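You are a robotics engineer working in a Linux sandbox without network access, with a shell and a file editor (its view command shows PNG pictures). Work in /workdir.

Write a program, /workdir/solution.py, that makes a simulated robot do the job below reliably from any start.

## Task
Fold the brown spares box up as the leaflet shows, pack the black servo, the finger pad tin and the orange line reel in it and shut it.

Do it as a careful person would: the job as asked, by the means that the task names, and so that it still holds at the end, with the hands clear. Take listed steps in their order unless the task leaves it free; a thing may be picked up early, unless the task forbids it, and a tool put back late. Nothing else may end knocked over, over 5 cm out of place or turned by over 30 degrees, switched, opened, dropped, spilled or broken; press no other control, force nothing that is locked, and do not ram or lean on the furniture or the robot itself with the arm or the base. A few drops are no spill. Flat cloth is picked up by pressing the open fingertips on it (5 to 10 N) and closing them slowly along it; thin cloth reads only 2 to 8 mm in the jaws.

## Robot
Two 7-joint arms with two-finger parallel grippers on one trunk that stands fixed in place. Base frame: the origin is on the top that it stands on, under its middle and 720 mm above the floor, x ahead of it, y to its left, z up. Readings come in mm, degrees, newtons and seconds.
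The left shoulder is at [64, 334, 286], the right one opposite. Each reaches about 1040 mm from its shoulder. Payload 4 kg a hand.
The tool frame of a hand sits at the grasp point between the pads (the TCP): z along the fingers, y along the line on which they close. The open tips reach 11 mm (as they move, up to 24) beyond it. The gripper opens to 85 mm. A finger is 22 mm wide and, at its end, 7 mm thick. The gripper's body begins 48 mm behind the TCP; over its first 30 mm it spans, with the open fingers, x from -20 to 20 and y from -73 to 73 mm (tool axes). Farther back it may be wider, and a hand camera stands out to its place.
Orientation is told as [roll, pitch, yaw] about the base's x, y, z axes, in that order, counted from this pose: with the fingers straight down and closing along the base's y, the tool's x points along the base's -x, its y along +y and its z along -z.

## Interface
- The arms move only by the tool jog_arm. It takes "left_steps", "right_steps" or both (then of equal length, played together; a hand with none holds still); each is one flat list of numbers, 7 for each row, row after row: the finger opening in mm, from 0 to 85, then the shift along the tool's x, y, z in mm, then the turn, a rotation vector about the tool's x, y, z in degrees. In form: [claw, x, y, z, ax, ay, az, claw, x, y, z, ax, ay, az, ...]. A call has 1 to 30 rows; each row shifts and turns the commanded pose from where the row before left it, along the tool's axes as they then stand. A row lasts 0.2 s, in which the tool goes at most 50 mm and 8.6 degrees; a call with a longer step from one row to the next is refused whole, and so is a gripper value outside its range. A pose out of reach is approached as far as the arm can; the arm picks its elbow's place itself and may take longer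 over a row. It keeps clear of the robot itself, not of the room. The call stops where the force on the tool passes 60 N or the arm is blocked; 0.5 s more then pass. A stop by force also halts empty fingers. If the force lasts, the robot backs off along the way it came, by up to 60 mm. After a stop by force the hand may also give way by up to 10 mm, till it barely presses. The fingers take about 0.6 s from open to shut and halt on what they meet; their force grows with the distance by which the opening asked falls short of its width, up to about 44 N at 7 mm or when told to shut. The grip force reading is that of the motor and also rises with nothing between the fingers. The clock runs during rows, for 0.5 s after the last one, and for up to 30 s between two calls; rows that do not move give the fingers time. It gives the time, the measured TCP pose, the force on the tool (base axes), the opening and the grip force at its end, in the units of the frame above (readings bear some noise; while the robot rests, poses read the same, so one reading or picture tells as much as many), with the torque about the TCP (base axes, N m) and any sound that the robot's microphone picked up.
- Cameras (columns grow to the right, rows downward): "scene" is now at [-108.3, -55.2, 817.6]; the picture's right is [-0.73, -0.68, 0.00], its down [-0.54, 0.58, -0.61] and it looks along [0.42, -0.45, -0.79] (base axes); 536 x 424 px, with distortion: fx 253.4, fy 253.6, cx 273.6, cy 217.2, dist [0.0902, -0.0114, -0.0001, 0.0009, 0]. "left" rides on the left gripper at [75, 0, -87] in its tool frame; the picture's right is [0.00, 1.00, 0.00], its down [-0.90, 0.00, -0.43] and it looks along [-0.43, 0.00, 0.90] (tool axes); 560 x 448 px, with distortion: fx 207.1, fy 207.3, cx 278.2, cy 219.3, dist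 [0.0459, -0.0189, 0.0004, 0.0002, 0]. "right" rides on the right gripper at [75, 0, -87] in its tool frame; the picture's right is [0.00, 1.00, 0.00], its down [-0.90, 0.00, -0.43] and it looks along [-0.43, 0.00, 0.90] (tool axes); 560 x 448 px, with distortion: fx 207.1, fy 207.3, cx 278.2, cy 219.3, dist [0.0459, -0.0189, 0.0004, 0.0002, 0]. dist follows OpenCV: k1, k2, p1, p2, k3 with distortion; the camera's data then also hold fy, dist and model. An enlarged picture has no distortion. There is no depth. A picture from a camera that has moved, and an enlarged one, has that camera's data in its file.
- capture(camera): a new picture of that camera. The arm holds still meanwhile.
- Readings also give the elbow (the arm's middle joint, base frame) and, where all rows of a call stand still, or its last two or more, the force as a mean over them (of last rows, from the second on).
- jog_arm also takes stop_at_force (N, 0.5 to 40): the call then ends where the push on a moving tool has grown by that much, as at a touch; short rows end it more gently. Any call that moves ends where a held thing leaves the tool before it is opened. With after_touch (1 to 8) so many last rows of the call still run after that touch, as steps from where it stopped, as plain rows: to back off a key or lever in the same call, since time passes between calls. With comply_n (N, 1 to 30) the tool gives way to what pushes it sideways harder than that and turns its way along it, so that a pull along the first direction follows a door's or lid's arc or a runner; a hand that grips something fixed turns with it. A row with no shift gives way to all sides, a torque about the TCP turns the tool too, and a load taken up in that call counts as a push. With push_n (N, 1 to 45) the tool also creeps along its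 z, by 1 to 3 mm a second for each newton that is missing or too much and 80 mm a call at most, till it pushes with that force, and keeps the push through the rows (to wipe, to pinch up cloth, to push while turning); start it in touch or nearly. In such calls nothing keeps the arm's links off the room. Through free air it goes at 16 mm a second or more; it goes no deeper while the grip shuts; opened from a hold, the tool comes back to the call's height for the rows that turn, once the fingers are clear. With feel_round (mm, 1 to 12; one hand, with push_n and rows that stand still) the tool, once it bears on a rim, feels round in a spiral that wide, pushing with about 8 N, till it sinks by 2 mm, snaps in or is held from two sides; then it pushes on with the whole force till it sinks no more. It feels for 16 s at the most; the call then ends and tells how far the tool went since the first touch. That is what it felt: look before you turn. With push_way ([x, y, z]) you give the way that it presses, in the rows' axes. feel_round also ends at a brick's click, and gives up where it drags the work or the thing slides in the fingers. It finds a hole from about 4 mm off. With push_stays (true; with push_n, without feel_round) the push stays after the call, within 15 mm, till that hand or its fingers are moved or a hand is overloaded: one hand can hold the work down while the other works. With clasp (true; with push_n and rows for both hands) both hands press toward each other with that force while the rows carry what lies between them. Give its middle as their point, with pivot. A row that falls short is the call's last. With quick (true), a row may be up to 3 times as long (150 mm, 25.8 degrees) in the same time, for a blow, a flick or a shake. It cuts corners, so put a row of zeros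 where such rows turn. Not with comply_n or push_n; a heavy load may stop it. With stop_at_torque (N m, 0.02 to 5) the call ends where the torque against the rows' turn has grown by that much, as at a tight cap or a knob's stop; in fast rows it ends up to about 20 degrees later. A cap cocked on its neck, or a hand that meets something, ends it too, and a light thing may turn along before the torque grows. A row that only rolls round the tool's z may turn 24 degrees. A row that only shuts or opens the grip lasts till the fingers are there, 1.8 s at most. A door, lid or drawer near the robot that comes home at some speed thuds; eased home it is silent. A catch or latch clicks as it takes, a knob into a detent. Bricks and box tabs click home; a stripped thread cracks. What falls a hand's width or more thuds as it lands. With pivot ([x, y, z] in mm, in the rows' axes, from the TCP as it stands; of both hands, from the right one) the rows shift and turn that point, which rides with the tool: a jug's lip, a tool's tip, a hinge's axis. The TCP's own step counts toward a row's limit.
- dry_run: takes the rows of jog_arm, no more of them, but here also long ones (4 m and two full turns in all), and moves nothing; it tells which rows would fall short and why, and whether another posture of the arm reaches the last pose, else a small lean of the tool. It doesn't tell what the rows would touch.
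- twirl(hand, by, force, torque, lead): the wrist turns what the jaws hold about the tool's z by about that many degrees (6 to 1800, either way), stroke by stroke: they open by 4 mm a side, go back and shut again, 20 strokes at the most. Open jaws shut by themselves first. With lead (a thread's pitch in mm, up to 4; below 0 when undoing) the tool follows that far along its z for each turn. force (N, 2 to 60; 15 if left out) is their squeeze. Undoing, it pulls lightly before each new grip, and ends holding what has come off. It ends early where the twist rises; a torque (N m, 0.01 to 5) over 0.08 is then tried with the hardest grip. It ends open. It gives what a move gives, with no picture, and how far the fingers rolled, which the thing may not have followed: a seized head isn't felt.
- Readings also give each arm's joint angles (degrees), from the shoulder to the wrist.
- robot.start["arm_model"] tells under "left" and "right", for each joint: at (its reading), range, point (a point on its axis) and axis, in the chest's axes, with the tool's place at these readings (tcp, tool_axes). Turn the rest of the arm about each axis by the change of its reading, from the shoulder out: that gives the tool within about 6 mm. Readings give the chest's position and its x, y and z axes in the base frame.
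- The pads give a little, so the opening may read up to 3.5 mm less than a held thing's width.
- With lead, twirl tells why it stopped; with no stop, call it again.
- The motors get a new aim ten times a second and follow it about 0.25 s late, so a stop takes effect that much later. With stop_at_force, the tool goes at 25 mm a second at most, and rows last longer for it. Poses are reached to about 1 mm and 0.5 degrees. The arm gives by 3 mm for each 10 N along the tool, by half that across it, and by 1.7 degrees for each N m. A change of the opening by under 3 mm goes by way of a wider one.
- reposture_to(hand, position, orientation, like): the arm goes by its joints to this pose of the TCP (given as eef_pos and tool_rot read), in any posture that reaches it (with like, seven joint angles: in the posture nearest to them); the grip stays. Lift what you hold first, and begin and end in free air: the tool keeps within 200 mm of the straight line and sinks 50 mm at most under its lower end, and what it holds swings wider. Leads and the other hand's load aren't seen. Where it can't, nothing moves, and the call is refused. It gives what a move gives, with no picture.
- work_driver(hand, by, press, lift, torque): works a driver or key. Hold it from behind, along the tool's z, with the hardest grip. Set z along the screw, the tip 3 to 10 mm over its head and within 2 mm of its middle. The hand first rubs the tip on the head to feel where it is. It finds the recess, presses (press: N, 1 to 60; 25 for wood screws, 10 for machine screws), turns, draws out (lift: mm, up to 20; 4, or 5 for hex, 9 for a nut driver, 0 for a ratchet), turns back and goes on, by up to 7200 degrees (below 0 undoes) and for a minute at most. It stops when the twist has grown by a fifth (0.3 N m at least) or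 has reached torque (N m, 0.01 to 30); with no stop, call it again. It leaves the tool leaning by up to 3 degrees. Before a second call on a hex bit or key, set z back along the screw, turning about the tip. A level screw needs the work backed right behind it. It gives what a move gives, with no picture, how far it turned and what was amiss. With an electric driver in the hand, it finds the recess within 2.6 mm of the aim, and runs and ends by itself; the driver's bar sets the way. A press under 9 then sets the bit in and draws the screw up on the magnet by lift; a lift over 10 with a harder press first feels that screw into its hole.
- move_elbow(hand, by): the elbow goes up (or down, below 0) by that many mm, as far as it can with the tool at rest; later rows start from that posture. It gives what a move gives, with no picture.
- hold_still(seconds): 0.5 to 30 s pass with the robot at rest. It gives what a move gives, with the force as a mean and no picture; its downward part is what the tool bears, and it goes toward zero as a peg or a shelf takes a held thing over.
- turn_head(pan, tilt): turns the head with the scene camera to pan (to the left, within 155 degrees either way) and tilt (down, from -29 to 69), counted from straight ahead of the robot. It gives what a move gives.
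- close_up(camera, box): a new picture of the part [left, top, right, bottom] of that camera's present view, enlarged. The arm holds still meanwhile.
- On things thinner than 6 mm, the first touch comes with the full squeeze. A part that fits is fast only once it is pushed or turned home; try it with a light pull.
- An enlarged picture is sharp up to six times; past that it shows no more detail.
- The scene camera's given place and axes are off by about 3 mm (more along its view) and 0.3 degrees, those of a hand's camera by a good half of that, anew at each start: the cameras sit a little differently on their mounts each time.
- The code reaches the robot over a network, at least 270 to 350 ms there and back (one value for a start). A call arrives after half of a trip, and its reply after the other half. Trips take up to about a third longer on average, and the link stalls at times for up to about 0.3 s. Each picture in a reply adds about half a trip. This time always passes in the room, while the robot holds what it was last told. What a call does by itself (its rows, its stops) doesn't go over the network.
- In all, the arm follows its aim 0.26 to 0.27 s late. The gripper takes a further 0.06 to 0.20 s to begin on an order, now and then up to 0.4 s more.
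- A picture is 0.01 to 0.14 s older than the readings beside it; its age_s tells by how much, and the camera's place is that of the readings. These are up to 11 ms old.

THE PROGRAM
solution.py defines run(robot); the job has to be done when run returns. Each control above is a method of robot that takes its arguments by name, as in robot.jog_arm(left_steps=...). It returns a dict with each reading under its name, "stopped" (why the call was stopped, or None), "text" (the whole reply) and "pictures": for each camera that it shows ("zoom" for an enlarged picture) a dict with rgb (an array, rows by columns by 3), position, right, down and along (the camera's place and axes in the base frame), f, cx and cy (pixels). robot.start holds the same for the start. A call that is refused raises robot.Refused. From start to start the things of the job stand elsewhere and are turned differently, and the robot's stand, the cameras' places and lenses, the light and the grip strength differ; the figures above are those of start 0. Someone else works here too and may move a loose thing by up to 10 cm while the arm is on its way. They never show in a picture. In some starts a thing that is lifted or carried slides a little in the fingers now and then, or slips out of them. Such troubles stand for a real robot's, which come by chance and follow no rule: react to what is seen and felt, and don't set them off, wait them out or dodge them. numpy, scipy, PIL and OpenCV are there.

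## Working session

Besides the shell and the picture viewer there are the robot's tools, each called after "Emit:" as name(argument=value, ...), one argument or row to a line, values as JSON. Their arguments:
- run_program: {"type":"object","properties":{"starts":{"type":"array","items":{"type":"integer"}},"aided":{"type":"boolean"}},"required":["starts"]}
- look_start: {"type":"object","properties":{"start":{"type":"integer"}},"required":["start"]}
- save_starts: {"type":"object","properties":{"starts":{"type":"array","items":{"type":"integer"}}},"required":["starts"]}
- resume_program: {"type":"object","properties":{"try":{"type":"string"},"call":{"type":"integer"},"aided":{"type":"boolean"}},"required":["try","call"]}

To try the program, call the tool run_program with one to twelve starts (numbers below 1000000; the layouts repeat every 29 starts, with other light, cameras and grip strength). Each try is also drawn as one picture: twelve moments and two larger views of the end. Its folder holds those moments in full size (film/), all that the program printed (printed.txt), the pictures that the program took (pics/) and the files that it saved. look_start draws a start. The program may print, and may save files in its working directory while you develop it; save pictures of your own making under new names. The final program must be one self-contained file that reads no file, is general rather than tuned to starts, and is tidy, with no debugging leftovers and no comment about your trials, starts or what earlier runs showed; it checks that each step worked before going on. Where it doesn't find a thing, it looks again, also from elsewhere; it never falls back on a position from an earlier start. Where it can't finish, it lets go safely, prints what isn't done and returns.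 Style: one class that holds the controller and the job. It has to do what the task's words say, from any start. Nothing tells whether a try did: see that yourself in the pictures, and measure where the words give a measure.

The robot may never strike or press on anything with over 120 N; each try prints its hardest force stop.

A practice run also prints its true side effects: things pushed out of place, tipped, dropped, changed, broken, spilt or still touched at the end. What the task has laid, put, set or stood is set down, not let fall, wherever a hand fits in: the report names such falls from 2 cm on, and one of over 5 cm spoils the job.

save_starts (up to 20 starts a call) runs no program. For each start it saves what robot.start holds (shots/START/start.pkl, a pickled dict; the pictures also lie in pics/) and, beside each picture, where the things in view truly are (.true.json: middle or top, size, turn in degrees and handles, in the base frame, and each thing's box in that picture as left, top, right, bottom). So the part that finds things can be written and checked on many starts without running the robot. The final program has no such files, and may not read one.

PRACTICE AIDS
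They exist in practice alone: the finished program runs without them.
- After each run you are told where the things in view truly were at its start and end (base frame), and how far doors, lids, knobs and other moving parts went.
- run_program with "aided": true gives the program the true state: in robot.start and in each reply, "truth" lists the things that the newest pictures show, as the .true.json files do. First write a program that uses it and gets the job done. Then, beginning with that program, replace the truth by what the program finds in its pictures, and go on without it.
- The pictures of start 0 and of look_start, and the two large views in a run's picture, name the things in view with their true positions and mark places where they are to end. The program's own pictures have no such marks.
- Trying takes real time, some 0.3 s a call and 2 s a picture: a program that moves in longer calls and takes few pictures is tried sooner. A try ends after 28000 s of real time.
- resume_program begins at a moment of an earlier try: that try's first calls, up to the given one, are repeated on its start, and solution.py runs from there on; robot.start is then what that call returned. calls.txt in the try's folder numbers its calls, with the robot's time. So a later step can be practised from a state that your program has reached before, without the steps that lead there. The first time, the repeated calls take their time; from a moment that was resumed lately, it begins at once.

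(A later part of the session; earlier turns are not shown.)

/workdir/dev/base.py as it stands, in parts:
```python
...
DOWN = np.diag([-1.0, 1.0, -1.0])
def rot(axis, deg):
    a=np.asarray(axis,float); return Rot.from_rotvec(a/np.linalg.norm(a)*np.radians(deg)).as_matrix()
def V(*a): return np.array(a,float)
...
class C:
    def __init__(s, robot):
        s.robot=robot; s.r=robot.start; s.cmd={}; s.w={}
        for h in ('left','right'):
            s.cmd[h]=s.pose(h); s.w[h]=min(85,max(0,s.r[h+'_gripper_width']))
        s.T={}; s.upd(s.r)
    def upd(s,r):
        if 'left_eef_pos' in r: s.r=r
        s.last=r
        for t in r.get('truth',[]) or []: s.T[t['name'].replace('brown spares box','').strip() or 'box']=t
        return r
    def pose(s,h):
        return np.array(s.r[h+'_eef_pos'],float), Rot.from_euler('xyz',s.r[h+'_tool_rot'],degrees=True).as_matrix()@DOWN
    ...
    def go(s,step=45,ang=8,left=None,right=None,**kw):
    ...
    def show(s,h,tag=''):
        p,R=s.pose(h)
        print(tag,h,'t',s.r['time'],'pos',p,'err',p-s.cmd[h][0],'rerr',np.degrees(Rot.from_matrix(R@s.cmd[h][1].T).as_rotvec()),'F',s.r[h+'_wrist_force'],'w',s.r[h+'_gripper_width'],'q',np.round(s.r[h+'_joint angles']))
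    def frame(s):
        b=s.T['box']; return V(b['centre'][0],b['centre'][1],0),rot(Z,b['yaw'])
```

Emit:
run_program(
  starts=[8],
  aided=true,
)

```text
start 8: the program ran to its end; ended at 30 s after 26 calls; force stops 0; side effects: none; picture: runs/004_start8/film.png
truly, at the start (base frame, mm): brown spares box middle [261.0, 147.0, 2.0], turned 4.0 degrees; black servo middle [186.0, -198.0, 10.0], turned -17.0 degrees; brown spares box inside top [261.0, 149.0, 3.0], turned 4.0 degrees; finger pad tin middle [185.0, -110.0, 10.0], turned -99.0 degrees; orange line reel middle [323.0, -158.0, 10.0], turned -28.0 degrees; leaflet middle [517.0, 153.0, 133.0], turned -87.0 degrees; brown spares box right side middle [377.0, 156.0, 2.0], turned to 0.0 degrees (shut 90.0, open 0.0); brown spares box right back ear middle [368.0, 276.0, 2.0], turned to 0.0 degrees (shut 90.0, open 0.0); brown spares box right front ear middle [386.0, 34.0, 2.0], turned to -0.0 degrees (shut 90.0, open 0.0); brown spares box back wall middle [252.0, 268.0, 2.0], turned to -0.0 degrees (shut 90.0, open 0.0); brown spares box front wall middle [270.0, 26.0, 2.0], turned to -0.0 degrees (shut 90.0, open 0.0); brown spares box right lid wing middle [349.0, 395.0, 2.0], turned to 0.0 degrees (shut 90.0, open 0.0); brown spares box wall top middle [272.0, -1.0, 2.0], turned to -0.0 degrees (shut 90.0, open 0.0); brown spares box inner wall middle [275.0, -29.0, 2.0], turned to 0.0 degrees (shut 90.0, open 0.0); brown spares box lid middle [244.0, 384.0, 2.0], turned to 0.0 degrees (shut 90.0, open 0.0); brown spares box left side middle [146.0, 139.0, 2.0], turned to 0.0 degrees (shut 90.0, open 0.0)
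truly, at the end (base frame, mm): brown spares box middle [261.0, 147.0, 2.0], turned 4.0 degrees; black servo middle [186.0, -198.0, 10.0], turned -17.0 degrees; brown spares box inside top [261.0, 149.0, 3.0], turned 4.0 degrees; finger pad tin middle [185.0, -110.0, 10.0], turned -99.0 degrees; orange line reel middle [323.0, -158.0, 10.0], turned -28.0 degrees; brown spares box lid middle [244.0, 384.0, 2.0], turned to 0.0 degrees (shut 90.0, open 0.0); brown spares box right lid wing middle [349.0, 395.0, 2.0], turned to 0.0 degrees (shut 90.0, open 0.0); brown spares box lid flap middle [235.0, 495.0, 2.0], turned to 0.0 degrees (shut 90.0, open 0.0); brown spares box back wall middle [252.0, 268.0, 2.0], turned to -0.0 degrees (shut 90.0, open 0.0); brown spares box left lid wing middle [138.0, 379.0, 2.0], turned to 0.0 degrees (shut 90.0, open 0.0); brown spares box right back ear middle [368.0, 276.0, 2.0], turned to 0.0 degrees (shut 90.0, open 0.0); brown spares box left back ear middle [137.0, 259.0, 2.0], turned to 0.0 degrees (shut 90.0, open 0.0); brown spares box inner wall middle [275.0, -29.0, 2.0], turned to 0.0 degrees (shut 90.0, open 0.0); brown spares box wall top middle [272.0, -1.0, 2.0], turned to -0.0 degrees (shut 90.0, open 0.0); brown spares box right side middle [377.0, 156.0, 2.0], turned to 0.0 degrees (shut 90.0, open 0.0); brown spares box front wall middle [270.0, 26.0, 2.0], turned to -0.0 degrees (shut 90.0, open 0.0)
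truly, parts that move: brown spares box right side turns from 90 (shut) to 0 (open) degrees: 0 at the start, 0 to 0 on the way, 0 at the end; brown spares box right back ear turns from 90 (shut) to 0 (open) degrees: 0 at the start, 0 to 0 on the way, 0 at the end; brown spares box right front ear turns from 90 (shut) to 0 (open) degrees: -0 at the start, -0 to -0 on the way, -0 at the end; brown spares box back wall turns from 90 (shut) to 0 (open) degrees: -0 at the start, -0 to -0 on the way, -0 at the end; brown spares box front wall turns from 90 (shut) to 0 (open) degrees: -0 at the start, -0 to -0 on the way, -0 at the end; brown spares box right lid wing turns from 90 (shut) to 0 (open) degrees: 0 at the start, 0 to 0 on the way, 0 at the end; brown spares box wall top turns from 90 (shut) to 0 (open) degrees: -0 at the start, -0 to -0 on the way, -0 at the end; brown spares box inner wall turns from 90 (shut) to 0 (open) degrees: 0 at the start, 0 to 0 on the way, 0 at the end
 left t 3.1 pos [329.4 330.  329.6] err [-0.6 -0.  -0.4] rerr [-0.1  0.   0. ] F [-0.4, -0.4, 0.5] w 85.2 q [ 34.  -7.  30. 108.   4.  78. 175.]
time: 3.1
left_eef_pos: [329.4, 330.0, 329.6]
left_tool_rot: [-0.1, 0.0, 0.0]
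left_wrist_force: [-0.4, -0.4, 0.5]
left_wrist_torque: [0.03, 0.04, -0.01]
left_gripper_width: 85.2
left_grip_force: 0.0
left_joint angles: [33.5, -7.1, 29.8, 108.1, 3.5, 78.0, 175.3]
left_elbow: [23.6, 363.6, 703.6]
right_eef_pos: [482.5, -250.9, 329.0]
right_tool_rot: [0.0, -0.1, 0.0]
right_wrist_force: [1.2, -0.2, -0.1]
right_wrist_torque: [-0.03, -0.01, -0.01]
right_gripper_width: 85.0
right_grip_force: 0.2
right_joint angles: [-31.7, 32.3, -72.7, 81.3, 30.7, 88.2, 140.9]
right_elbow: [242.7, -450.0, 643.8]
left joints allow a turn about the tool's z of: [0.0, -350.0]
chest position: [0.0, -0.0, 285.9]
chest axes: [[1.0, 0.0, 0.0], [0.0, 1.0, 0.0], [0.0, 0.0, 1.0]]
head pan, tilt: [-13.7, 68.8]
pics dict_keys([]) 3.2067432403564453
 left t 4.9 pos [329.6 329.9 329.5] err [-0.4 -0.1 -0.5] rerr [0. 0. 0.] F [1.1, 0.6, -0.4] w 85.2 q [ 33.  -7.  30. 108.   4.  78. 175.]
 left t 6.0 pos [329.6 329.9 329.5] err [-0.4 -0.1 -0.5] rerr [0. 0. 0.] F [0.2, 0.1, -0.4] w 85.2 q [ 33.  -7.  30. 108.   4.  78. 175.]
 left t 7.0 pos [329.7 326.4 330.6] err [-0.3 -0.6  0.6] rerr [0. 0. 0.] F [0.0, -0.2, -0.2] w 85.2 q [ 34.  -7.  29. 108.   4.  78. 175.]
 left t 8.1 pos [330.2 324.2 329.6] err [ 0.2  0.2 -0.4] rerr [0. 0. 0.] F [-0.4, -0.1, -0.5] w 85.2 q [ 34.  -7.  29. 108.   3.  78. 174.]
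 left t 9.2 pos [330.3 321.2 329.8] err [ 0.3  0.2 -0.2] rerr [0. 0. 0.] F [0.0, 0.0, -0.7] w 85.2 q [ 34.  -7.  29. 108.   3.  78. 174.]
 left t 10.2 pos [329.1 316.7 329.7] err [-0.9 -1.3 -0.3] rerr [0. 0. 0.] F [0.5, 1.3, 0.5] w 85.2 q [ 34.  -7.  28. 108.   3.  78. 173.]
 right t 13.1 pos [295.9  39.8 151.5] err [-3.   2.5  2.3] rerr [ 0.1 -0.1 -0. ] F [-0.1, -0.2, 0.4] w 85.0 q [ 14.  54. -60.  85.  23.  75. 106.]
 right t 18.1 pos [287.3 206.  150.9] err [ 0.2 -0.9  1.7] rerr [ 0.2 -0.1 -0.1] F [0.9, 0.6, 0.7] w 85.0 q [ 38.  65. -55.  51.  24.  88. 104.]
 right t 24.3 pos [ 327.4 -198.   199. ] err [-2.6  2.  -1. ] rerr [-0.   0.   0.2] F [0.2, 1.0, 0.6] w 85.0 q [-33.  23. -76. 120.  27.  57. 123.]
 left t 27.3 pos [274.  394.  149.6] err [ 0.2 -2.4  0.4] rerr [-0.2  0.3  0.2] F [1.3, 0.4, 1.1] w 85.2 q [122. -38. 114. 121.  31.  74. 153.]
39.03016257286072
```

```bash
cd /workdir; ls runs/004_start8/pics; cat > dev/ortho.py <<'E'
import cv2,json,glob,numpy as np,sys
def load(f):
    d=json.load(open(f[:-4]+'.json')); d['bgr']=cv2.imread(f); return d
def proj(d,P):
    Q=(P-np.array(d['position']))@np.array([d['right'],d['down'],d['along']]).T
    x=Q[...,0]/Q[...,2];y=Q[...,1]/Q[...,2]
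    if 'dist' in d:
        k1,k2,p1,p2,k3=d['dist'];r2=x*x+y*y;s=1+k1*r2+k2*r2*r2+k3*r2**3
        x,y=x*s+2*p1*x*y+p2*(r2+2*x*x),y*s+p1*(r2+2*y*y)+2*p2*x*y
    return x*d['f']+d['cx'],y*d.get('fy',d['f'])+d['cy']
if __name__=='__main__':
    S=3
    a=np.radians(4.2);B=np.array([[np.cos(a),-np.sin(a),0],[np.sin(a),np.cos(a),0],[0,0,1]]);o=np.array([261,147,0])
    # image: columns = box y, rows = box x
    ys=np.arange(-220,390,1/S);xs=np.arange(-160,160,1/S)
    P=np.stack(np.broadcast_arrays(xs[:,None],ys[None,:],3.2),-1)@B.T+o
    out=np.zeros(P.shape[:2]+(3,),np.uint8);best=np.full(P.shape[:2],1e9)
    for f in sorted(glob.glob('runs/004_start8/pics/*.png')):
        if '000_' in f: continue
        d=load(f);u,v=proj(d,P)
        ok=(u>1)&(v>1)&(u<d['bgr'].shape[1]-2)&(v<d['bgr'].shape[0]-2)
        if 'dist' in d: ok&=v<255
        im=cv2.remap(d['bgr'],u.astype('f4'),v.astype('f4'),cv2.INTER_LINEAR)
        sc=np.linalg.norm(P[...,:2]-d['position'][:2],axis=-1)+(500 if 'dist' in d else 0)
        ok&=(sc<best)&(im.max(-1)>30)
        out[ok]=im[ok];best[ok]=sc[ok]
    out=cv2.convertScaleAbs(out,alpha=1.4)
    for y in range(-200,390,20):
        c=int((y+220)*S);cv2.line(out,(c,0),(c,15),(255,255,255));cv2.putText(out,str(y),(c-12,28),0,.4,(255,255,255))
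    for x in range(-140,160,20):
        c=int((x+160)*S);cv2.line(out,(0,c),(15,c),(255,255,255));cv2.putText(out,str(x),(18,c+4),0,.4,(255,255,255))
    cv2.imwrite('/tmp/a.png',out)
E
python3 dev/ortho.py
```

```text
000_left.json
000_left.png
000_right.json
000_right.png
000_scene.json
000_scene.png
011_right.json
011_right.png
012_zoom.json
012_zoom.png
013_zoom.json
013_zoom.png
014_zoom.json
014_zoom.png
015_zoom.json
015_zoom.png
017_right.json
017_right.png
019_zoom.json
019_zoom.png
020_zoom.json
020_zoom.png
021_zoom.json
021_zoom.png
022_zoom.json
022_zoom.png
026_left.json
026_left.png
027_zoom.json
027_zoom.png
028_zoom.json
028_zoom.png
029_zoom.json
029_zoom.png
030_zoom.json
030_zoom.png
```

View /tmp/a.png

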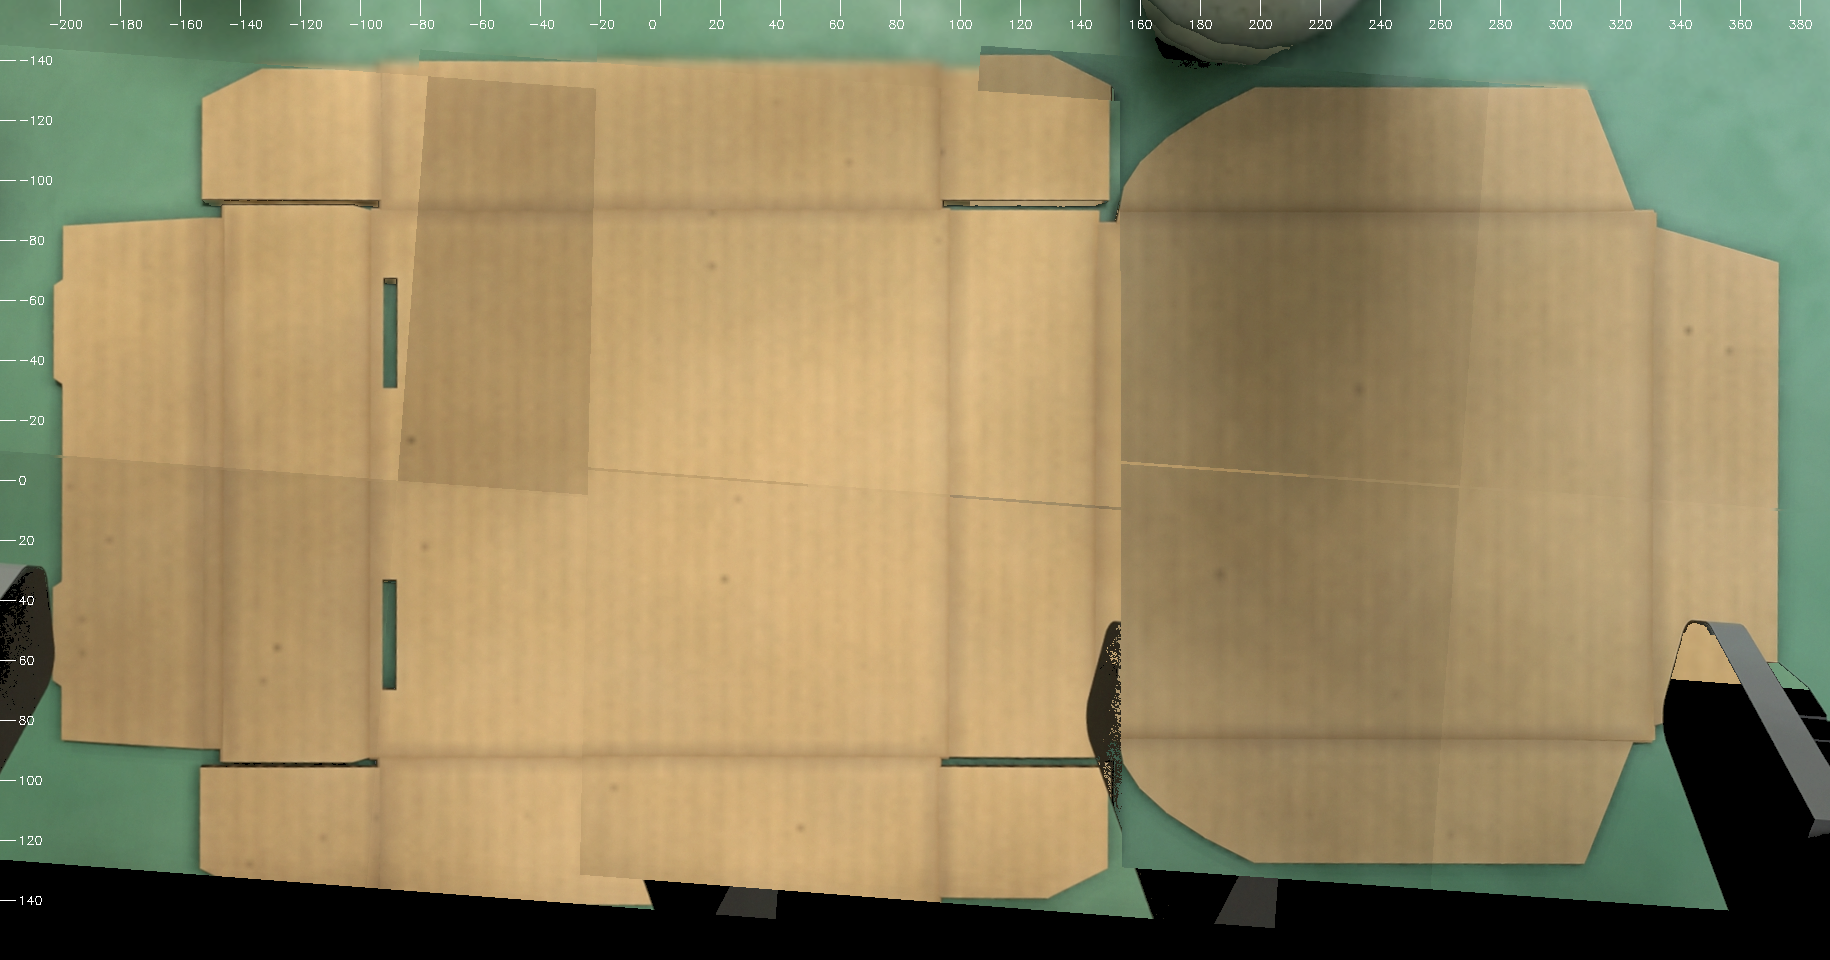

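```bash
cd /workdir; cat >> dev/base.py <<'E'
    def ang(s):
        return {k:v['now'] for k,v in s.T.items() if 'now' in v}
    def snap(s,cam='scene',pt=None,half=60):
        if pt is None: return s.upd(s.robot.capture(camera=cam))
        d=s.robot.start['pictures']['scene']
        q=np.array([d['right'],d['down'],d['along']])@(pt-d['position'])
        u,v=d['cx']+d['f']*q[0]/q[2],d['cy']+d['f']*q[1]/q[2]
        return s.upd(s.robot.close_up(camera='scene',box=[int(u-half),int(v-half*.8),int(u+half),int(v+half*.8)]))
    def touch(s,h,d,f=4,step=4):
        p,R=s.cmd[h]
        s.go(**{h:[(p+d,R,s.w[h])]},step=step,stop_at_force=f)
        return s.r['stopped']
E
cat > dev/e2.py <<'E'
def run(robot):
    c=C(robot)
    o,B=c.frame(); W=lambda x,y,z:o+B@V(x,y,z)
    RL=B@rot(X,-25)@rot(Z,-90)@DOWN
    RR=B@rot(Z,90)@DOWN
    print(robot.dry_run(left_steps=[0,0,0,0,0,0,90])['text'])
    c.go(left=[(W(0,80,250),RL,0)],right=[(W(150,-50,250),RR,0)]); c.show('left'); c.show('right')
    c.go(left=[(W(0,80,45),RL,0)],right=[(W(158,-50,40),RR,0)]); c.show('left'); c.show('right')
    c.touch('left',-30*Z,10); c.show('left'); print(c.r['text'])
    c.touch('right',-30*Z,3); c.show('right')
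    c.snap(pt=W(50,0,0),half=70)
    p=c.pose('right')[0]; z0=p[2]+1.0
    c.go(right=[(V(p[0],p[1],z0),RR,0)]); c.show('right'); c.show('left')
    c.touch('right',-20*B[:,0],4,step=2); c.show('right'); c.show('left')
    p0=c.pose('right')[0]; print('local',B.T@(p0-o), c.T['box'])
    for lim in (20,):
        way=[]
        for a in np.arange(4,lim+1,4):
            t=np.radians(a)
            way.append((p0+B@V(49*(np.cos(t)-1)-0.5,0,49*np.sin(t)),RR,0))
        c.go(right=way); c.show('right'); print(c.ang())
        c.snap(pt=W(50,0,0),half=70); print(c.ang())
    for a0,lim in ((20,40),(40,60)):
        way=[]
        for a in np.arange(a0+4,lim+1,4):
            t=np.radians(a)
            way.append((p0+B@V(49*(np.cos(t)-1)-0.5,0,49*np.sin(t)-(a-20)*.15),RR,0))
        c.go(right=way); c.show('right'); print(c.ang())
    c.snap(pt=W(50,0,0),half=70); print(c.ang())
    pk=c.cmd['right'][0]
    for dx in (0,10,20,30,40,50,60):
        c.go(right=[(pk+B@V(-dx,0,-min(dx,20)*.5),RR,0)],step=10); c.show('right'); print('held',c.ang()['right side'])
        c.go(right=[(pk+B@V(40,0,0),RR,0)],step=20); print('free',c.ang()['right side'])
        c.upd(robot.hold_still(seconds=3)); print('later',c.ang()['right side'],c.T['box'])
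    c.snap(pt=W(50,0,0),half=70); print(c.ang())
E
cat dev/base.py dev/e2.py > solution.py
cat > dev/sheet.py <<'E'
import cv2,glob,numpy as np,sys
run=sorted(glob.glob('runs/*'))[-1] if len(sys.argv)<2 or sys.argv[1]=='-' else glob.glob(f'runs/{sys.argv[1]}*')[0]
f=[x for x in sorted(glob.glob(run+'/pics/*.png')) if '/000_' not in x]
if len(sys.argv)>2: f=eval('f['+sys.argv[2]+']')
n=int(sys.argv[3]) if len(sys.argv)>3 else (3 if len(f)<=9 else 4)
w,h=(536,424) if n<=3 else (1800//n,int(1800//n*.79))
ims=[]
for x in f:
    im=cv2.resize(cv2.imread(x),(w,h),interpolation=cv2.INTER_AREA); cv2.putText(im,x.split('/')[-1][:-4],(4,16),0,.5,(0,255,255)); ims.append(im)
while len(ims)%n: ims.append(np.zeros_like(ims[0]))
cv2.imwrite('/tmp/a.png',np.vstack([np.hstack(ims[i:i+n]) for i in range(0,len(ims),n)])); print(run,len(f))
E
```

```text
(no output)
```

Emit:
run_program(
  starts=[16],
  aided=true,
)

```text
start 16: the program ran to its end; ended at 79 s after 35 calls; force stops 0; side effects: none; picture: runs/005_start16/film.png
truly, at the start (base frame, mm): brown spares box middle [200.0, 107.0, 2.0], turned -9.0 degrees; black servo middle [229.0, -231.0, 10.0], turned -113.0 degrees; brown spares box inside top [200.0, 108.0, 3.0], turned -9.0 degrees; finger pad tin middle [404.0, -256.0, 10.0], turned 76.0 degrees; orange line reel middle [218.0, -333.0, 10.0], turned -145.0 degrees; leaflet middle [510.0, 97.0, 133.0], turned -86.0 degrees; brown spares box right side middle [315.0, 88.0, 2.0], turned to 0.0 degrees (shut 90.0, open 0.0); brown spares box right front ear middle [295.0, -33.0, 2.0], turned to -0.0 degrees (shut 90.0, open 0.0); brown spares box right back ear middle [334.0, 208.0, 2.0], turned to 0.0 degrees (shut 90.0, open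 0.0)
truly, at the end (base frame, mm): brown spares box middle [200.0, 107.0, 2.0], turned -9.0 degrees; black servo middle [229.0, -231.0, 10.0], turned -113.0 degrees; brown spares box inside top [200.0, 108.0, 3.0], turned -9.0 degrees; finger pad tin middle [404.0, -256.0, 10.0], turned 76.0 degrees; orange line reel middle [218.0, -333.0, 10.0], turned -145.0 degrees; brown spares box back wall middle [219.0, 226.0, 2.0], turned to -0.0 degrees (shut 90.0, open 0.0); brown spares box right back ear middle [334.0, 208.0, 2.0], turned to 0.0 degrees (shut 90.0, open 0.0); brown spares box left back ear middle [104.0, 244.0, 2.0], turned to 0.0 degrees (shut 90.0, open 0.0); brown spares box right side middle [315.0, 88.0, 2.0], turned to 0.0 degrees (shut 90.0, open 0.0); brown spares box left side middle [85.0, 125.0, 2.0], turned to 0.0 degrees (shut 90.0, open 0.0); brown spares box lid middle [237.0, 341.0, 2.0], turned to 0.0 degrees (shut 90.0, open 0.0); brown spares box right lid wing middle [343.0, 328.0, 2.0], turned to 0.0 degrees (shut 90.0, open 0.0); brown spares box left lid wing middle [133.0, 361.0, 2.0], turned to 0.0 degrees (shut 90.0, open 0.0); brown spares box front wall middle [181.0, -13.0, 2.0], turned to -0.0 degrees (shut 90.0, open 0.0); brown spares box right front ear middle [295.0, -33.0, 2.0], turned to -0.0 degrees (shut 90.0, open 0.0); brown spares box wall top middle [177.0, -41.0, 2.0], turned to -0.0 degrees (shut 90.0, open 0.0)
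truly, parts that move: brown spares box right side turns from 90 (shut) to 0 (open) degrees: 0 at the start, 0 to 0 on the way, 0 at the end; brown spares box right front ear turns from 90 (shut) to 0 (open) degrees: -0 at the start, -0 to -0 on the way, -0 at the end; brown spares box right back ear turns from 90 (shut) to 0 (open) degrees: 0 at the start, 0 to 0 on the way, 0 at the end; brown spares box back wall turns from 90 (shut) to 0 (open) degrees: -0 at the start, -0 to -0 on the way, -0 at the end; brown spares box left back ear turns from 90 (shut) to 0 (open) degrees: 0 at the start, 0 to 0 on the way, 0 at the end; brown spares box left side turns from 90 (shut) to 0 (open) degrees: 0 at the start, 0 to 0 on the way, 0 at the end; brown spares box lid turns from 90 (shut) to 0 (open) degrees: 0 at the start, 0 to 0 on the way, 0 at the end; brown spares box front wall turns from 90 (shut) to 0 (open) degrees: -0 at the start, -0 to -0 on the way, -0 at the end
ight lid wing': 0.0}
 right t 24.2 pos [294.5  39.6 294.7] err [-2.8  0.4 82.2] rerr [-0.1 -0.2 -0.1] F [-0.4, 0.5, 0.0] w 0.0 q [  73.   19.   22.   87.   -7.   76. -150.]
held 0.0
free 0.0
later 0.0 {'name': 'brown spares box', 'centre': [200.0, 107.0, 2.0], 'size': [183.0, 193.0, 3.0], 'yaw': -9.0, 'tilt': 0, 'foot_top_z': [0.0, 3.0]}
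 right t 31.3 pos [283.2  40.4 291. ] err [-4.2 -0.4 83.5] rerr [-0.1 -0.2  0. ] F [-0.4, -0.3, -0.2] w 0.0 q [  74.   18.   21.   88.   -6.   75. -151.]
held 0.0
free 0.0
later 0.0 {'name': 'brown spares box', 'centre': [200.0, 107.0, 2.0], 'size': [183.0, 193.0, 3.0], 'yaw': -9.0, 'tilt': 0, 'foot_top_z': [0.0, 3.0]}
 right t 38.9 pos [274.1  42.6 286.1] err [-3.5  0.3 83.6] rerr [-0.1 -0.2  0. ] F [-0.4, 0.6, -0.1] w 0.0 q [  75.   18.   20.   90.   -6.   74. -153.]
held 0.0
free 0.0
later 0.0 {'name': 'brown spares box', 'centre': [200.0, 107.0, 2.0], 'size': [183.0, 193.0, 3.0], 'yaw': -9.0, 'tilt': 0, 'foot_top_z': [0.0, 3.0]}
 right t 46.8 pos [265.6  44.2 286.8] err [-2.1  0.3 84.3] rerr [-0.1 -0.2  0. ] F [0.2, -0.3, 0.3] w 0.0 q [  76.   18.   20.   90.   -6.   73. -154.]
held 0.0
free 0.0
later 0.0 {'name': 'brown spares box', 'centre': [200.0, 107.0, 2.0], 'size': [183.0, 193.0, 3.0], 'yaw': -9.0, 'tilt': 0, 'foot_top_z': [0.0, 3.0]}
 right t 55.1 pos [254.4  46.4 287.5] err [-3.4  0.9 85. ] rerr [-0.1 -0.2  0. ] F [0.7, 0.6, -0.1] w 0.0 q [  78.   17.   21.   90.   -6.   73. -155.]
held 0.0
free 0.0
later 0.0 {'name': 'brown spares box', 'centre': [200.0, 107.0, 2.0], 'size': [183.0, 193.0, 3.0], 'yaw': -9.0, 'tilt': 0, 'foot_top_z': [0.0, 3.0]}
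 right t 63.6 pos [245.5  47.1 286.3] err [-2.4  0.1 83.8] rerr [-0.1 -0.2 -0.1] F [0.3, -0.3, -0.3] w 0.0 q [  78.   17.   20.   91.   -6.   73. -157.]
held 0.0
free 0.0
later 0.0 {'name': 'brown spares box', 'centre': [200.0, 107.0, 2.0], 'size': [183.0, 193.0, 3.0], 'yaw': -9.0, 'tilt': 0, 'foot_top_z': [0.0, 3.0]}
 right t 72.4 pos [234.7  49.2 286.4] err [-3.3  0.6 83.9] rerr [-0.1 -0.2  0. ] F [-0.1, -0.5, 0.4] w 0.0 q [  81.   16.   21.   92.   -6.   73. -158.]
held 0.0
free 0.0
later 0.0 {'name': 'brown spares box', 'centre': [200.0, 107.0, 2.0], 'size': [183.0, 193.0, 3.0], 'yaw': -9.0, 'tilt': 0, 'foot_top_z': [0.0, 3.0]}
{'right side': 0.0, 'right front ear': -0.0, 'right back ear': 0.0, 'back wall': -0.0, 'left back ear': 0.0, 'left side': 0.0, 'lid': 0.0, 'front wall': -0.0, 'wall top': -0.0, 'left lid wing': 0.0, 'inner wall': 0.0, 'right lid wing': 0.0}
```

```bash
cd /workdir; head -c 4500 runs/005*/printed.txt; python3 dev/sheet.py
```

```text
left hand would fall short: row 1 (row 1: joint 6, 7 at its end (1 is at the shoulder); short by 1.0 mm and 31.0 degrees; another posture of the arm reaches the last pose)
 left t 4.5 pos [211.8 185.7 251.2] err [-0.7 -0.3  1.2] rerr [-0.3 -0.3 -0.1] F [-0.6, -0.1, 0.0] w 0.0 q [ -46.   64. -137.  134.   41.   75.  175.]
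 right t 4.5 pos [341.1  33.  250.7] err [ 0.8 -1.2  0.7] rerr [-0.1 -0.2  0. ] F [-0.3, 0.3, -1.0] w 0.0 q [  67.   24.   22.   88.   -9.   70. -143.]
 left t 6.6 pos [213.1 185.6 165.4] err [  0.6  -0.4 120.4] rerr [-0.1  0.1 -0.2] F [0.2, -0.3, 0.6] w 0.0 q [ -44.   69. -123.  145.   55.   66.  171.]
 right t 6.6 pos [345.7  31.2 125.5] err [-2.5 -1.7 85.5] rerr [-0.1 -0.2 -0.1] F [1.0, 0.5, 0.5] w 0.0 q [  65.   33.   19.  100.  -13.   50. -139.]
 left t 9.2 pos [222.8 184.7 152.1] err [ 10.3  -1.3 137.1] rerr [0.1 0.6 0.7] F [0.0, 0.2, -0.3] w 0.0 q [ -46.   68. -116.  145.   58.   60.  175.]
time: 9.2
left_eef_pos: [222.8, 184.7, 152.1]
left_tool_rot: [-0.7, -25.0, -98.0]
left_wrist_force: [0.0, 0.2, -0.3]
left_wrist_torque: [-0.02, 0.0, 0.0]
left_gripper_width: 0.0
left_grip_force: 23.3
left_joint angles: [-46.2, 67.5, -116.2, 144.9, 57.7, 60.5, 175.1]
left_elbow: [316.4, 615.0, 454.8]
right_eef_pos: [345.5, 31.5, 126.0]
right_tool_rot: [-0.2, 0.1, 80.9]
right_wrist_force: [-0.3, 0.9, 0.1]
right_wrist_torque: [0.0, 0.01, 0.01]
right_gripper_width: 0.0
right_grip_force: 23.8
right_joint angles: [64.6, 32.7, 19.3, 99.5, -13.3, 50.0, -138.6]
right_elbow: [159.9, -122.6, 640.1]
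left joints allow a turn about the tool's z of: [0.0, 0.0]
chest position: [0.0, 0.0, 285.7]
chest axes: [[1.0, 0.0, 0.0], [0.0, 1.0, 0.0], [0.0, 0.0, 1.0]]
head pan, tilt: [-5.0, 66.0]
 right t 11.7 pos [345.3  32.7  92.3] err [-2.9 -0.2 82.3] rerr [-0.1 -0.2 -0.1] F [-0.3, -0.1, -0.1] w 0.0 q [  64.   36.   18.  101.  -15.   45. -138.]
 right t 13.4 pos [343.2  30.6 176. ] err [-2.1 -2.1 82.7] rerr [-0.  -0.3  0. ] F [0.1, 0.3, -0.4] w 0.0 q [  66.   28.   21.   96.  -11.   57. -140.]
 left t 13.4 pos [222.8 184.7 152.1] err [ 10.3  -1.3 137.1] rerr [0.1 0.6 0.7] F [-0.7, -0.8, 0.1] w 0.0 q [ -46.   68. -116.  145.   58.   60.  175.]
 right t 16.3 pos [322.   35.3 176.1] err [-3.5 -0.5 82.8] rerr [-0.1 -0.2  0. ] F [-0.7, -0.8, 1.0] w 0.0 q [  69.   27.   21.   98.  -11.   57. -143.]
 left t 16.3 pos [222.8 184.8 152.1] err [ 10.3  -1.2 137.1] rerr [0.1 0.6 0.7] F [-0.4, -0.5, 0.6] w 0.0 q [ -46.   68. -116.  145.   58.   60.  175.]
local [131.7 -51.7 176.1] {'name': 'brown spares box', 'centre': [200.0, 107.0, 2.0], 'size': [183.0, 193.0, 3.0], 'yaw': -9.0, 'tilt': 0, 'foot_top_z': [0.0, 3.0]}
 right t 18.4 pos [315.6  36.6 276.5] err [-3.   0.8 83.6] rerr [-0.1 -0.2  0. ] F [0.0, 0.3, -0.1] w 0.0 q [  70.   21.   22.   88.   -8.   73. -146.]
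{'right side': 0.0, 'right front ear': -0.0, 'right back ear': 0.0, 'back wall': -0.0, 'left back ear': 0.0, 'left side': 0.0, 'lid': 0.0, 'front wall': -0.0, 'wall top': -0.0, 'left lid wing': 0.0, 'inner wall': 0.0, 'right lid wing': 0.0}
{'right side': 0.0, 'right front ear': -0.0, 'right back ear': 0.0, 'back wall': -0.0, 'left back ear': 0.0, 'left side': 0.0, 'lid': 0.0, 'front wall': -0.0, 'wall top': -0.0, 'left lid wing': 0.0, 'inner wall': 0.0, 'right lid wing': 0.0}
 right t 20.8 pos [307.6  37.6 287.8] err [-2.6  0.4 83.2] rerr [-0.1 -0.2 -0.1] F [-0.1, 0.1, -0.3] w 0.0 q [  72.   20.   22.   87.   -7.   75. -148.]
{'right side': 0.0, 'right front ear': -0.0, 'right back ear': 0.0, 'back wall': -0.0, 'left back ear': 0.0, 'left side': 0.0, 'lid': 0.0, 'front wall': -0.0, 'wall top': -0.0, 'left lid wing': 0.0, 'inner wall': 0.0, 'right lid wing': 0.0}
 right t 22.6 pos [294.4  39.6 295. ] err [-2.9  0.4 82.5] rerr [-0.1 -0.2 -0.1] F [0.3, -0.3, -0.2] w 0.0 q [  73.   19.   22.   87.   -7.   76. -150.]
{'right side': 0.0, 'right front ear': -0.0, 'right back ear': 0.0, 'back wall': -0.0, 'left back ear': 0.0, 'left side': 0.0, 'lid': 0.0, 'front wall': -0.0, 'wall top': -0.0, 'left lid wing': 0.0, 'inner wall': 0.0, 'right lid wing': 0.0}
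{'right side': 0.0, 'right front ear': -0.0, 'right back ear': 0.0, 'back wall': -0.0, 'left back ear': 0.0, 'left side': 0.0, 'lid': 0.0, 'front wall': -0.0, 'wall top': -0.0, 'left lid wing': 0.0, 'inner wall': 0.0, 'right lid wing': 0.0}
 right t 24.2 pos [294.5  39.6 294.7] err [-2.8  0.4 82.2] rerr [-0.1 -0.2 -0.1] F [-0.4, 0.5, 0.0] w 0.0 q [  73.   19.   22.   87.   -7.   76. -150.]
held 0.0
free 0.0
later 0.0 {'name': 'brown sparruns/005_start16 4
```

View /workdir/runs/005_start16/film.png

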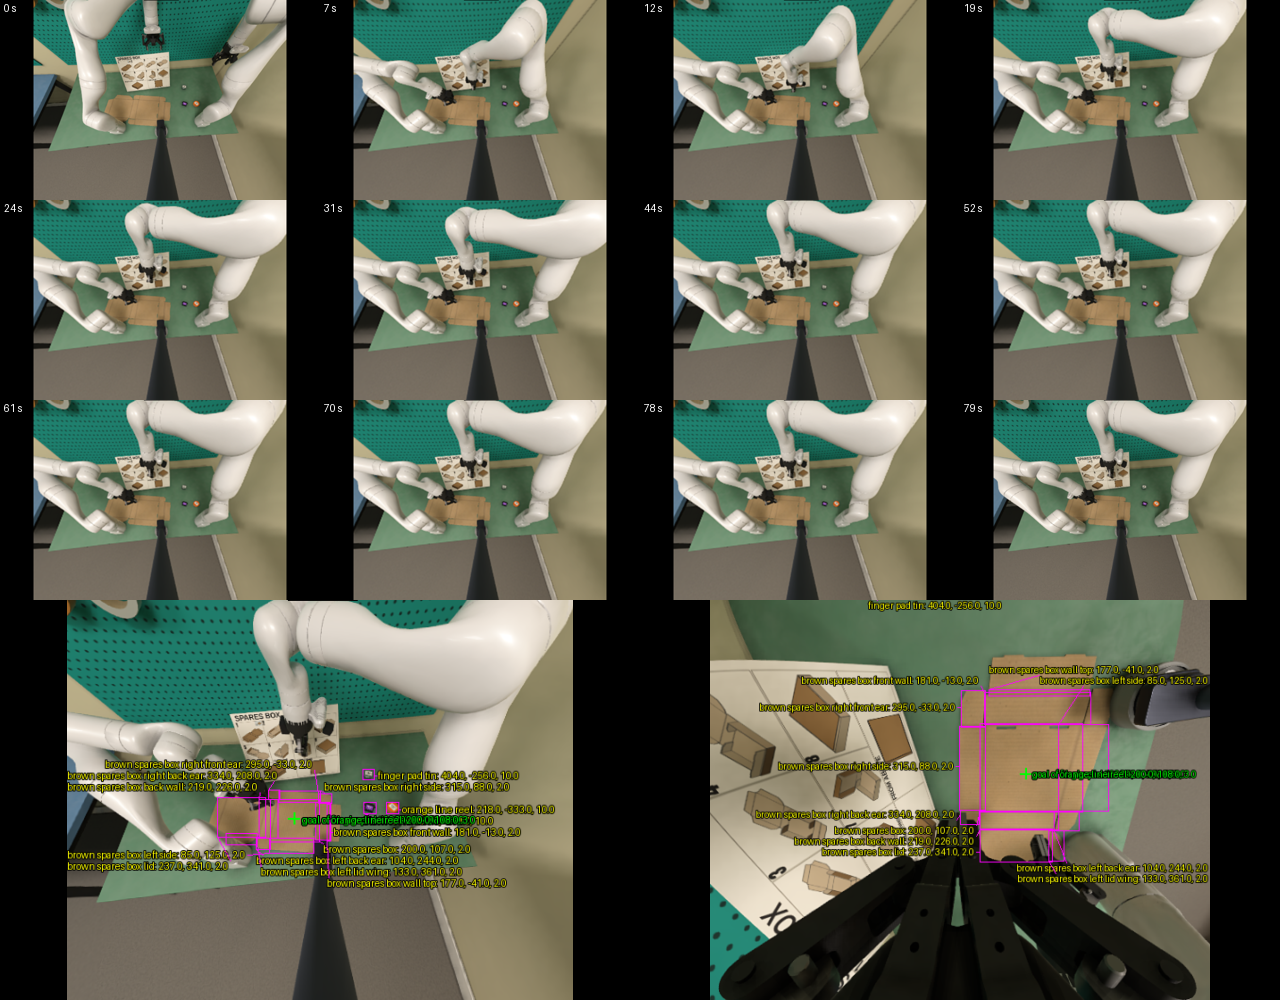

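```bash
cd /workdir; cat > dev/kin.py <<'E'
class Arm:
    def __init__(s, m, chest):
        s.at=np.radians(m['at']); s.lo,s.hi=np.radians(m['range']).T
        s.pt=np.array(m['point'])+chest; s.ax=np.array(m['axis']); s.ax/=np.linalg.norm(s.ax,axis=1)[:,None]
        s.tcp=np.array(m['tcp'])+chest; s.R=Rot.from_matrix(np.array(m['tool_axes']).T).as_matrix()
        s.K=np.array([np.cross(np.eye(3),a) for a in s.ax]); s.K2=s.K@s.K
    def fk(s,q):
        d=q-s.at; n=len(q); R=np.broadcast_to(np.eye(3),(n,3,3)); t=np.zeros((n,3)); P=np.empty((n,7,3)); A=np.empty((n,7,3))
        for i in range(7):
            P[:,i]=R@s.pt[i]+t; A[:,i]=R@s.ax[i]
            R=R@(np.eye(3)+np.sin(d[:,i])[:,None,None]*s.K[i]+(1-np.cos(d[:,i]))[:,None,None]*s.K2[i])
            t=P[:,i]-R@s.pt[i]
        return R@s.tcp+t,R@s.R,P,A
    def ik(s,q,p,R,it=25):
        q=q.copy()
        for k in range(it):
            x,Q,P,A=s.fk(q)
            e=np.concatenate([(p-x)/300,Rot.from_matrix(R@Q.transpose(0,2,1)).as_rotvec()],1)
            if np.abs(e).max()<1e-4: break
            J=np.concatenate([np.cross(A,x[:,None]-P)/300,A],2)
            dq=(J@np.linalg.solve(J.transpose(0,2,1)@J+1e-3*np.eye(6),e[...,None]))[...,0]
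            q+=dq/np.maximum(1,np.abs(dq).max(1,keepdims=True)/0.5)
        return q,np.abs(e).max(1)<2e-3,P
    def margin(s,q): return np.degrees(np.minimum(q-s.lo,s.hi-q)).min(-1)
    def sols(s,p,R,n=150):
        q=np.random.default_rng(0).uniform(s.lo,s.hi,(n,7))
        q,ok,P=s.ik(q,p,R,40); q=(q+np.pi)%(2*np.pi)-np.pi
        ok&=s.margin(q)>0
        return q[ok],P[ok]
E
cat >> dev/base.py <<'E'
    def arms(s):
        s.arm={h:Arm(s.robot.start['arm_model'][h] if 'arm_model' in s.robot.start else ARM[h],V(0,0,285.8)) for h in ('left','right')}
    def post(s,h,path,w=None):
        a=s.arm[h]; q,P=a.sols(*path[0][:2],n=300); q0=q.copy(); m=np.minimum(a.margin(q),25); ez=P[:,3,2]
        for wp in path[1:]:
            q,ok,P=a.ik(q,*wp[:2]); m=np.minimum(m,np.where(ok,a.margin(q),-99)); ez=np.minimum(ez,P[:,3,2])
        cur=np.radians(s.r[h+'_joint angles'])
        sc=m+ez/20-np.abs(q0-cur).max(1)*3
        i=np.argmax(sc); print('post',h,np.degrees(q0[i]),'margin',m[i],'elbow',ez[i])
        s.upd(s.robot.reposture_to(hand=h,position=list(path[0][0]),orientation=list(Rot.from_matrix(path[0][1]@DOWN).as_euler('xyz',degrees=True)),like=list(np.degrees(q0[i]))))
        s.cmd[h]=path[0][:2]; s.show(h,'posted')
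E
python3 - <<'E'
import re,pickle
b=open('dev/base.py').read()
b=b.replace("""                break
        return s.r""","""                break
            bad=[h for h in rows if np.linalg.norm(s.pose(h)[0]-s.cmd[h][0])>12]
            if bad:
                print('SHORT',bad,[s.pose(h)[0]-s.cmd[h][0] for h in bad],s.r['text'][-300:])
                for h in bad: s.cmd[h]=s.pose(h)
                break
        return s.r""")
b=b.replace("s.T={}; s.upd(s.r)","s.T={}; s.upd(s.r); s.arms()")
b+="ARM="+repr(pickle.load(open('shots/0/start.pkl','rb'))['arm_model'])+"\n"
open('dev/base.py','w').write(b)
e=open('dev/e2.py').read()
e=e[e.index("    c.touch('left',-30"):].replace("'left'","'HOLD'").replace("'right'","'left'").replace("right=","left=").replace("'HOLD'","'right'")
e='''def run(robot):
    c=C(robot)
    o,B=c.frame(); W=lambda x,y,z:o+B@V(x,y,z)
    RL=B@rot(X,15)@rot(Z,90)@DOWN
    RR=B@rot(Z,-90)@DOWN
    c.go(left=[(*c.cmd['left'],0)],right=[(*c.cmd['right'],0)])
    c.post('left',[(W(150,30,250),RR),(W(150,30,20),RR),(W(70,30,60),RR)])
    c.post('right',[(W(-10,-80,200),RL),(W(-10,-80,20),RL)])
    c.go(right=[(W(-10,-80,45),RL,0)],left=[(W(158,30,40),RR,0)]); c.show('left'); c.show('right')
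'''+e.replace("print(c.ang())","print(c.ang()['right side'])").replace("; print(c.r['text'])","").replace(",c.T['box'])",",c.T['box']['centre'],c.T['box']['tilt'])")
open('dev/e2.py','w').write(e)
E
cat dev/base.py dev/kin.py dev/e2.py > solution.py
```

```text
(no output)
```

Emit:
run_program(
  starts=[16],
  aided=true,
)

```text
start 16: the program ran to its end; ended at 90 s after 36 calls; force stops 0; side effects: kit box is still touched; picture: runs/006_start16/film.png
truly, at the start (base frame, mm): brown spares box middle [200.0, 107.0, 2.0], turned -9.0 degrees; black servo middle [229.0, -231.0, 10.0], turned -113.0 degrees; brown spares box inside top [200.0, 108.0, 3.0], turned -9.0 degrees; finger pad tin middle [404.0, -256.0, 10.0], turned 76.0 degrees; orange line reel middle [218.0, -333.0, 10.0], turned -145.0 degrees; leaflet middle [510.0, 97.0, 133.0], turned -86.0 degrees; brown spares box right side middle [315.0, 88.0, 2.0], turned to 0.0 degrees (shut 90.0, open 0.0); brown spares box right front ear middle [295.0, -33.0, 2.0], turned to -0.0 degrees (shut 90.0, open 0.0); brown spares box right back ear middle [334.0, 208.0, 2.0], turned to 0.0 degrees (shut 90.0, open 0.0)
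truly, at the end (base frame, mm): brown spares box middle [199.0, 107.0, 2.0], turned -9.0 degrees; black servo middle [229.0, -231.0, 10.0], turned -113.0 degrees; brown spares box inside top [199.0, 108.0, 3.0], turned -9.0 degrees; finger pad tin middle [404.0, -256.0, 10.0], turned 76.0 degrees; orange line reel middle [218.0, -333.0, 10.0], turned -145.0 degrees; brown spares box front wall middle [180.0, -13.0, 2.0], turned to 0.0 degrees (shut 90.0, open 0.0); brown spares box wall top middle [175.0, -41.0, 2.0], turned to -0.0 degrees (shut 90.0, open 0.0); brown spares box right side middle [314.0, 88.0, 2.0], turned to -0.0 degrees (shut 90.0, open 0.0); brown spares box inner wall middle [171.0, -68.0, 2.0], turned to 0.0 degrees (shut 90.0, open 0.0); brown spares box right back ear middle [332.0, 208.0, 2.0], turned to 0.0 degrees (shut 90.0, open 0.0); brown spares box left front ear middle [65.0, 4.0, 2.0], turned to 0.0 degrees (shut 90.0, open 0.0); brown spares box right front ear middle [294.0, -33.0, 2.0], turned to 0.0 degrees (shut 90.0, open 0.0); brown spares box left side middle [84.0, 125.0, 2.0], turned to 0.0 degrees (shut 90.0, open 0.0); leaflet middle [510.0, 97.0, 133.0], turned -86.0 degrees; brown spares box back wall middle [218.0, 226.0, 2.0], turned to 0.0 degrees (shut 90.0, open 0.0); brown spares box right lid wing middle [342.0, 327.0, 2.0], turned to 0.0 degrees (shut 90.0, open 0.0)
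truly, parts that move: brown spares box right side turns from 90 (shut) to 0 (open) degrees: 0 at the start, 0 to 0 on the way, -0 at the end; brown spares box right front ear turns from 90 (shut) to 0 (open) degrees: -0 at the start, -0 to -0 on the way, 0 at the end; brown spares box right back ear turns from 90 (shut) to 0 (open) degrees: 0 at the start, 0 to 0 on the way, 0 at the end; brown spares box back wall turns from 90 (shut) to 0 (open) degrees: -0 at the start, -0 to -0 on the way, 0 at the end; brown spares box front wall turns from 90 (shut) to 0 (open) degrees: -0 at the start, -0 to -0 on the way, 0 at the end; brown spares box right lid wing turns from 90 (shut) to 0 (open) degrees: 0 at the start, 0 to 0 on the way, 0 at the end; brown spares box wall top turns from 90 (shut) to 0 (open) degrees: -0 at the start, -0 to -0 on the way, -0 at the end; brown spares box inner wall turns from 90 (shut) to 0 (open) degrees: 0 at the start, 0 to 0 on the way, 0 at the end
 hand): the force on the tool changed by as much as was asked; the commanded pose now lies on the row's line, as far along as the tool got
 left t 28.1 pos [346.  112.8  26.6] err [0. 0. 0.] rerr [0. 0. 0.] F [-0.6, 1.3, 3.4] w 0.0 q [-116.  -42. -137.  122.  128.  -36.  116.]
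 right t 28.1 pos [178.2  29.6  28.8] err [0.  0.  0.1] rerr [0. 0. 0.] F [-0.2, 0.1, 0.0] w 0.0 q [  64.   34.   -7.  134.  -22.   -2. -146.]
local [143.3  28.6  26.6] {'name': 'brown spares box', 'centre': [199.0, 107.0, 2.0], 'size': [183.0, 193.0, 3.0], 'yaw': -9.0, 'tilt': 0, 'foot_top_z': [0.0, 3.0]}
 left t 29.9 pos [344.2 113.9  42.1] err [ 1.6  0.6 -1.3] rerr [-0.2 -0.1 -0.1] F [0.8, 0.4, -0.6] w 0.0 q [-114.  -41. -134.  122.  130.  -38.  114.]
-0.0
-0.0
 left t 32.3 pos [335.7 114.9  54. ] err [ 1.5  0.2 -1.1] rerr [-0.2 -0.1 -0.1] F [0.4, -0.6, 0.1] w 0.0 q [-112.  -39. -132.  123.  132.  -39.  112.]
-0.0
 left t 34.2 pos [322.6 116.   60.8] err [ 1.3 -0.7 -2.2] rerr [-0.2 -0.1 -0.1] F [-0.1, 0.4, -0.4] w 0.0 q [-110.  -37. -131.  125.  133.  -39.  111.]
-0.0
-0.0
 left t 35.7 pos [322.7 116.1  60.7] err [ 1.4 -0.6 -2.3] rerr [-0.2 -0.1 -0.1] F [0.4, -0.5, 0.6] w 0.0 q [-110.  -37. -131.  125.  133.  -39.  111.]
held -0.0
free -0.0
later -0.0 [199.0, 107.0, 2.0] 0
 left t 42.9 pos [311.5 117.4  57. ] err [ 0.1 -0.9 -1. ] rerr [ 0.3 -0.1 -0.1] F [-0.8, -0.3, 0.2] w 0.0 q [-109.  -37. -132.  126.  133.  -37.  110.]
held -0.0
free -0.0
later -0.0 [199.0, 107.0, 2.0] 0
 left t 50.4 pos [302.2 119.9  52.9] err [ 0.6  0.1 -0.1] rerr [ 0.3 -0.1 -0. ] F [-0.2, -0.4, 0.0] w 0.0 q [-108.  -37. -132.  128.  131.  -36.  112.]
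held -0.0
free -0.0
later -0.0 [199.0, 107.0, 2.0] 0
 left t 58.4 pos [294.  121.7  52.2] err [ 2.3  0.3 -0.8] rerr [ 0.3 -0.1 -0.1] F [0.7, -0.2, 0.6] w 0.0 q [-107.  -36. -132.  129.  130.  -35.  112.]
held -0.0
free -0.0
later -0.0 [199.0, 107.0, 2.0] 0
 left t 66.5 pos [282.6 123.1  53. ] err [ 0.8  0.1 -0. ] rerr [ 0.3 -0.1 -0.1] F [-0.3, 0.0, 0.2] w 0.0 q [-106.  -36. -132.  131.  130.  -34.  112.]
held -0.0
free -0.0
later -0.0 [199.0, 107.0, 2.0] 0
 left t 75.0 pos [273.4 124.1  53. ] err [ 1.5 -0.4 -0. ] rerr [ 0.3 -0.1 -0. ] F [0.2, -0.3, 0.1] w 0.0 q [-105.  -35. -133.  132.  130.  -33.  111.]
held -0.0
free -0.0
later -0.0 [199.0, 107.0, 2.0] 0
 left t 83.8 pos [263.2 125.5  52.7] err [ 1.2 -0.6 -0.3] rerr [ 0.3 -0.1 -0.1] F [-0.1, 0.2, 0.6] w 0.0 q [-104.  -34. -133.  134.  129.  -32.  111.]
held -0.0
free -0.0
later -0.0 [199.0, 107.0, 2.0] 0
-0.0
```

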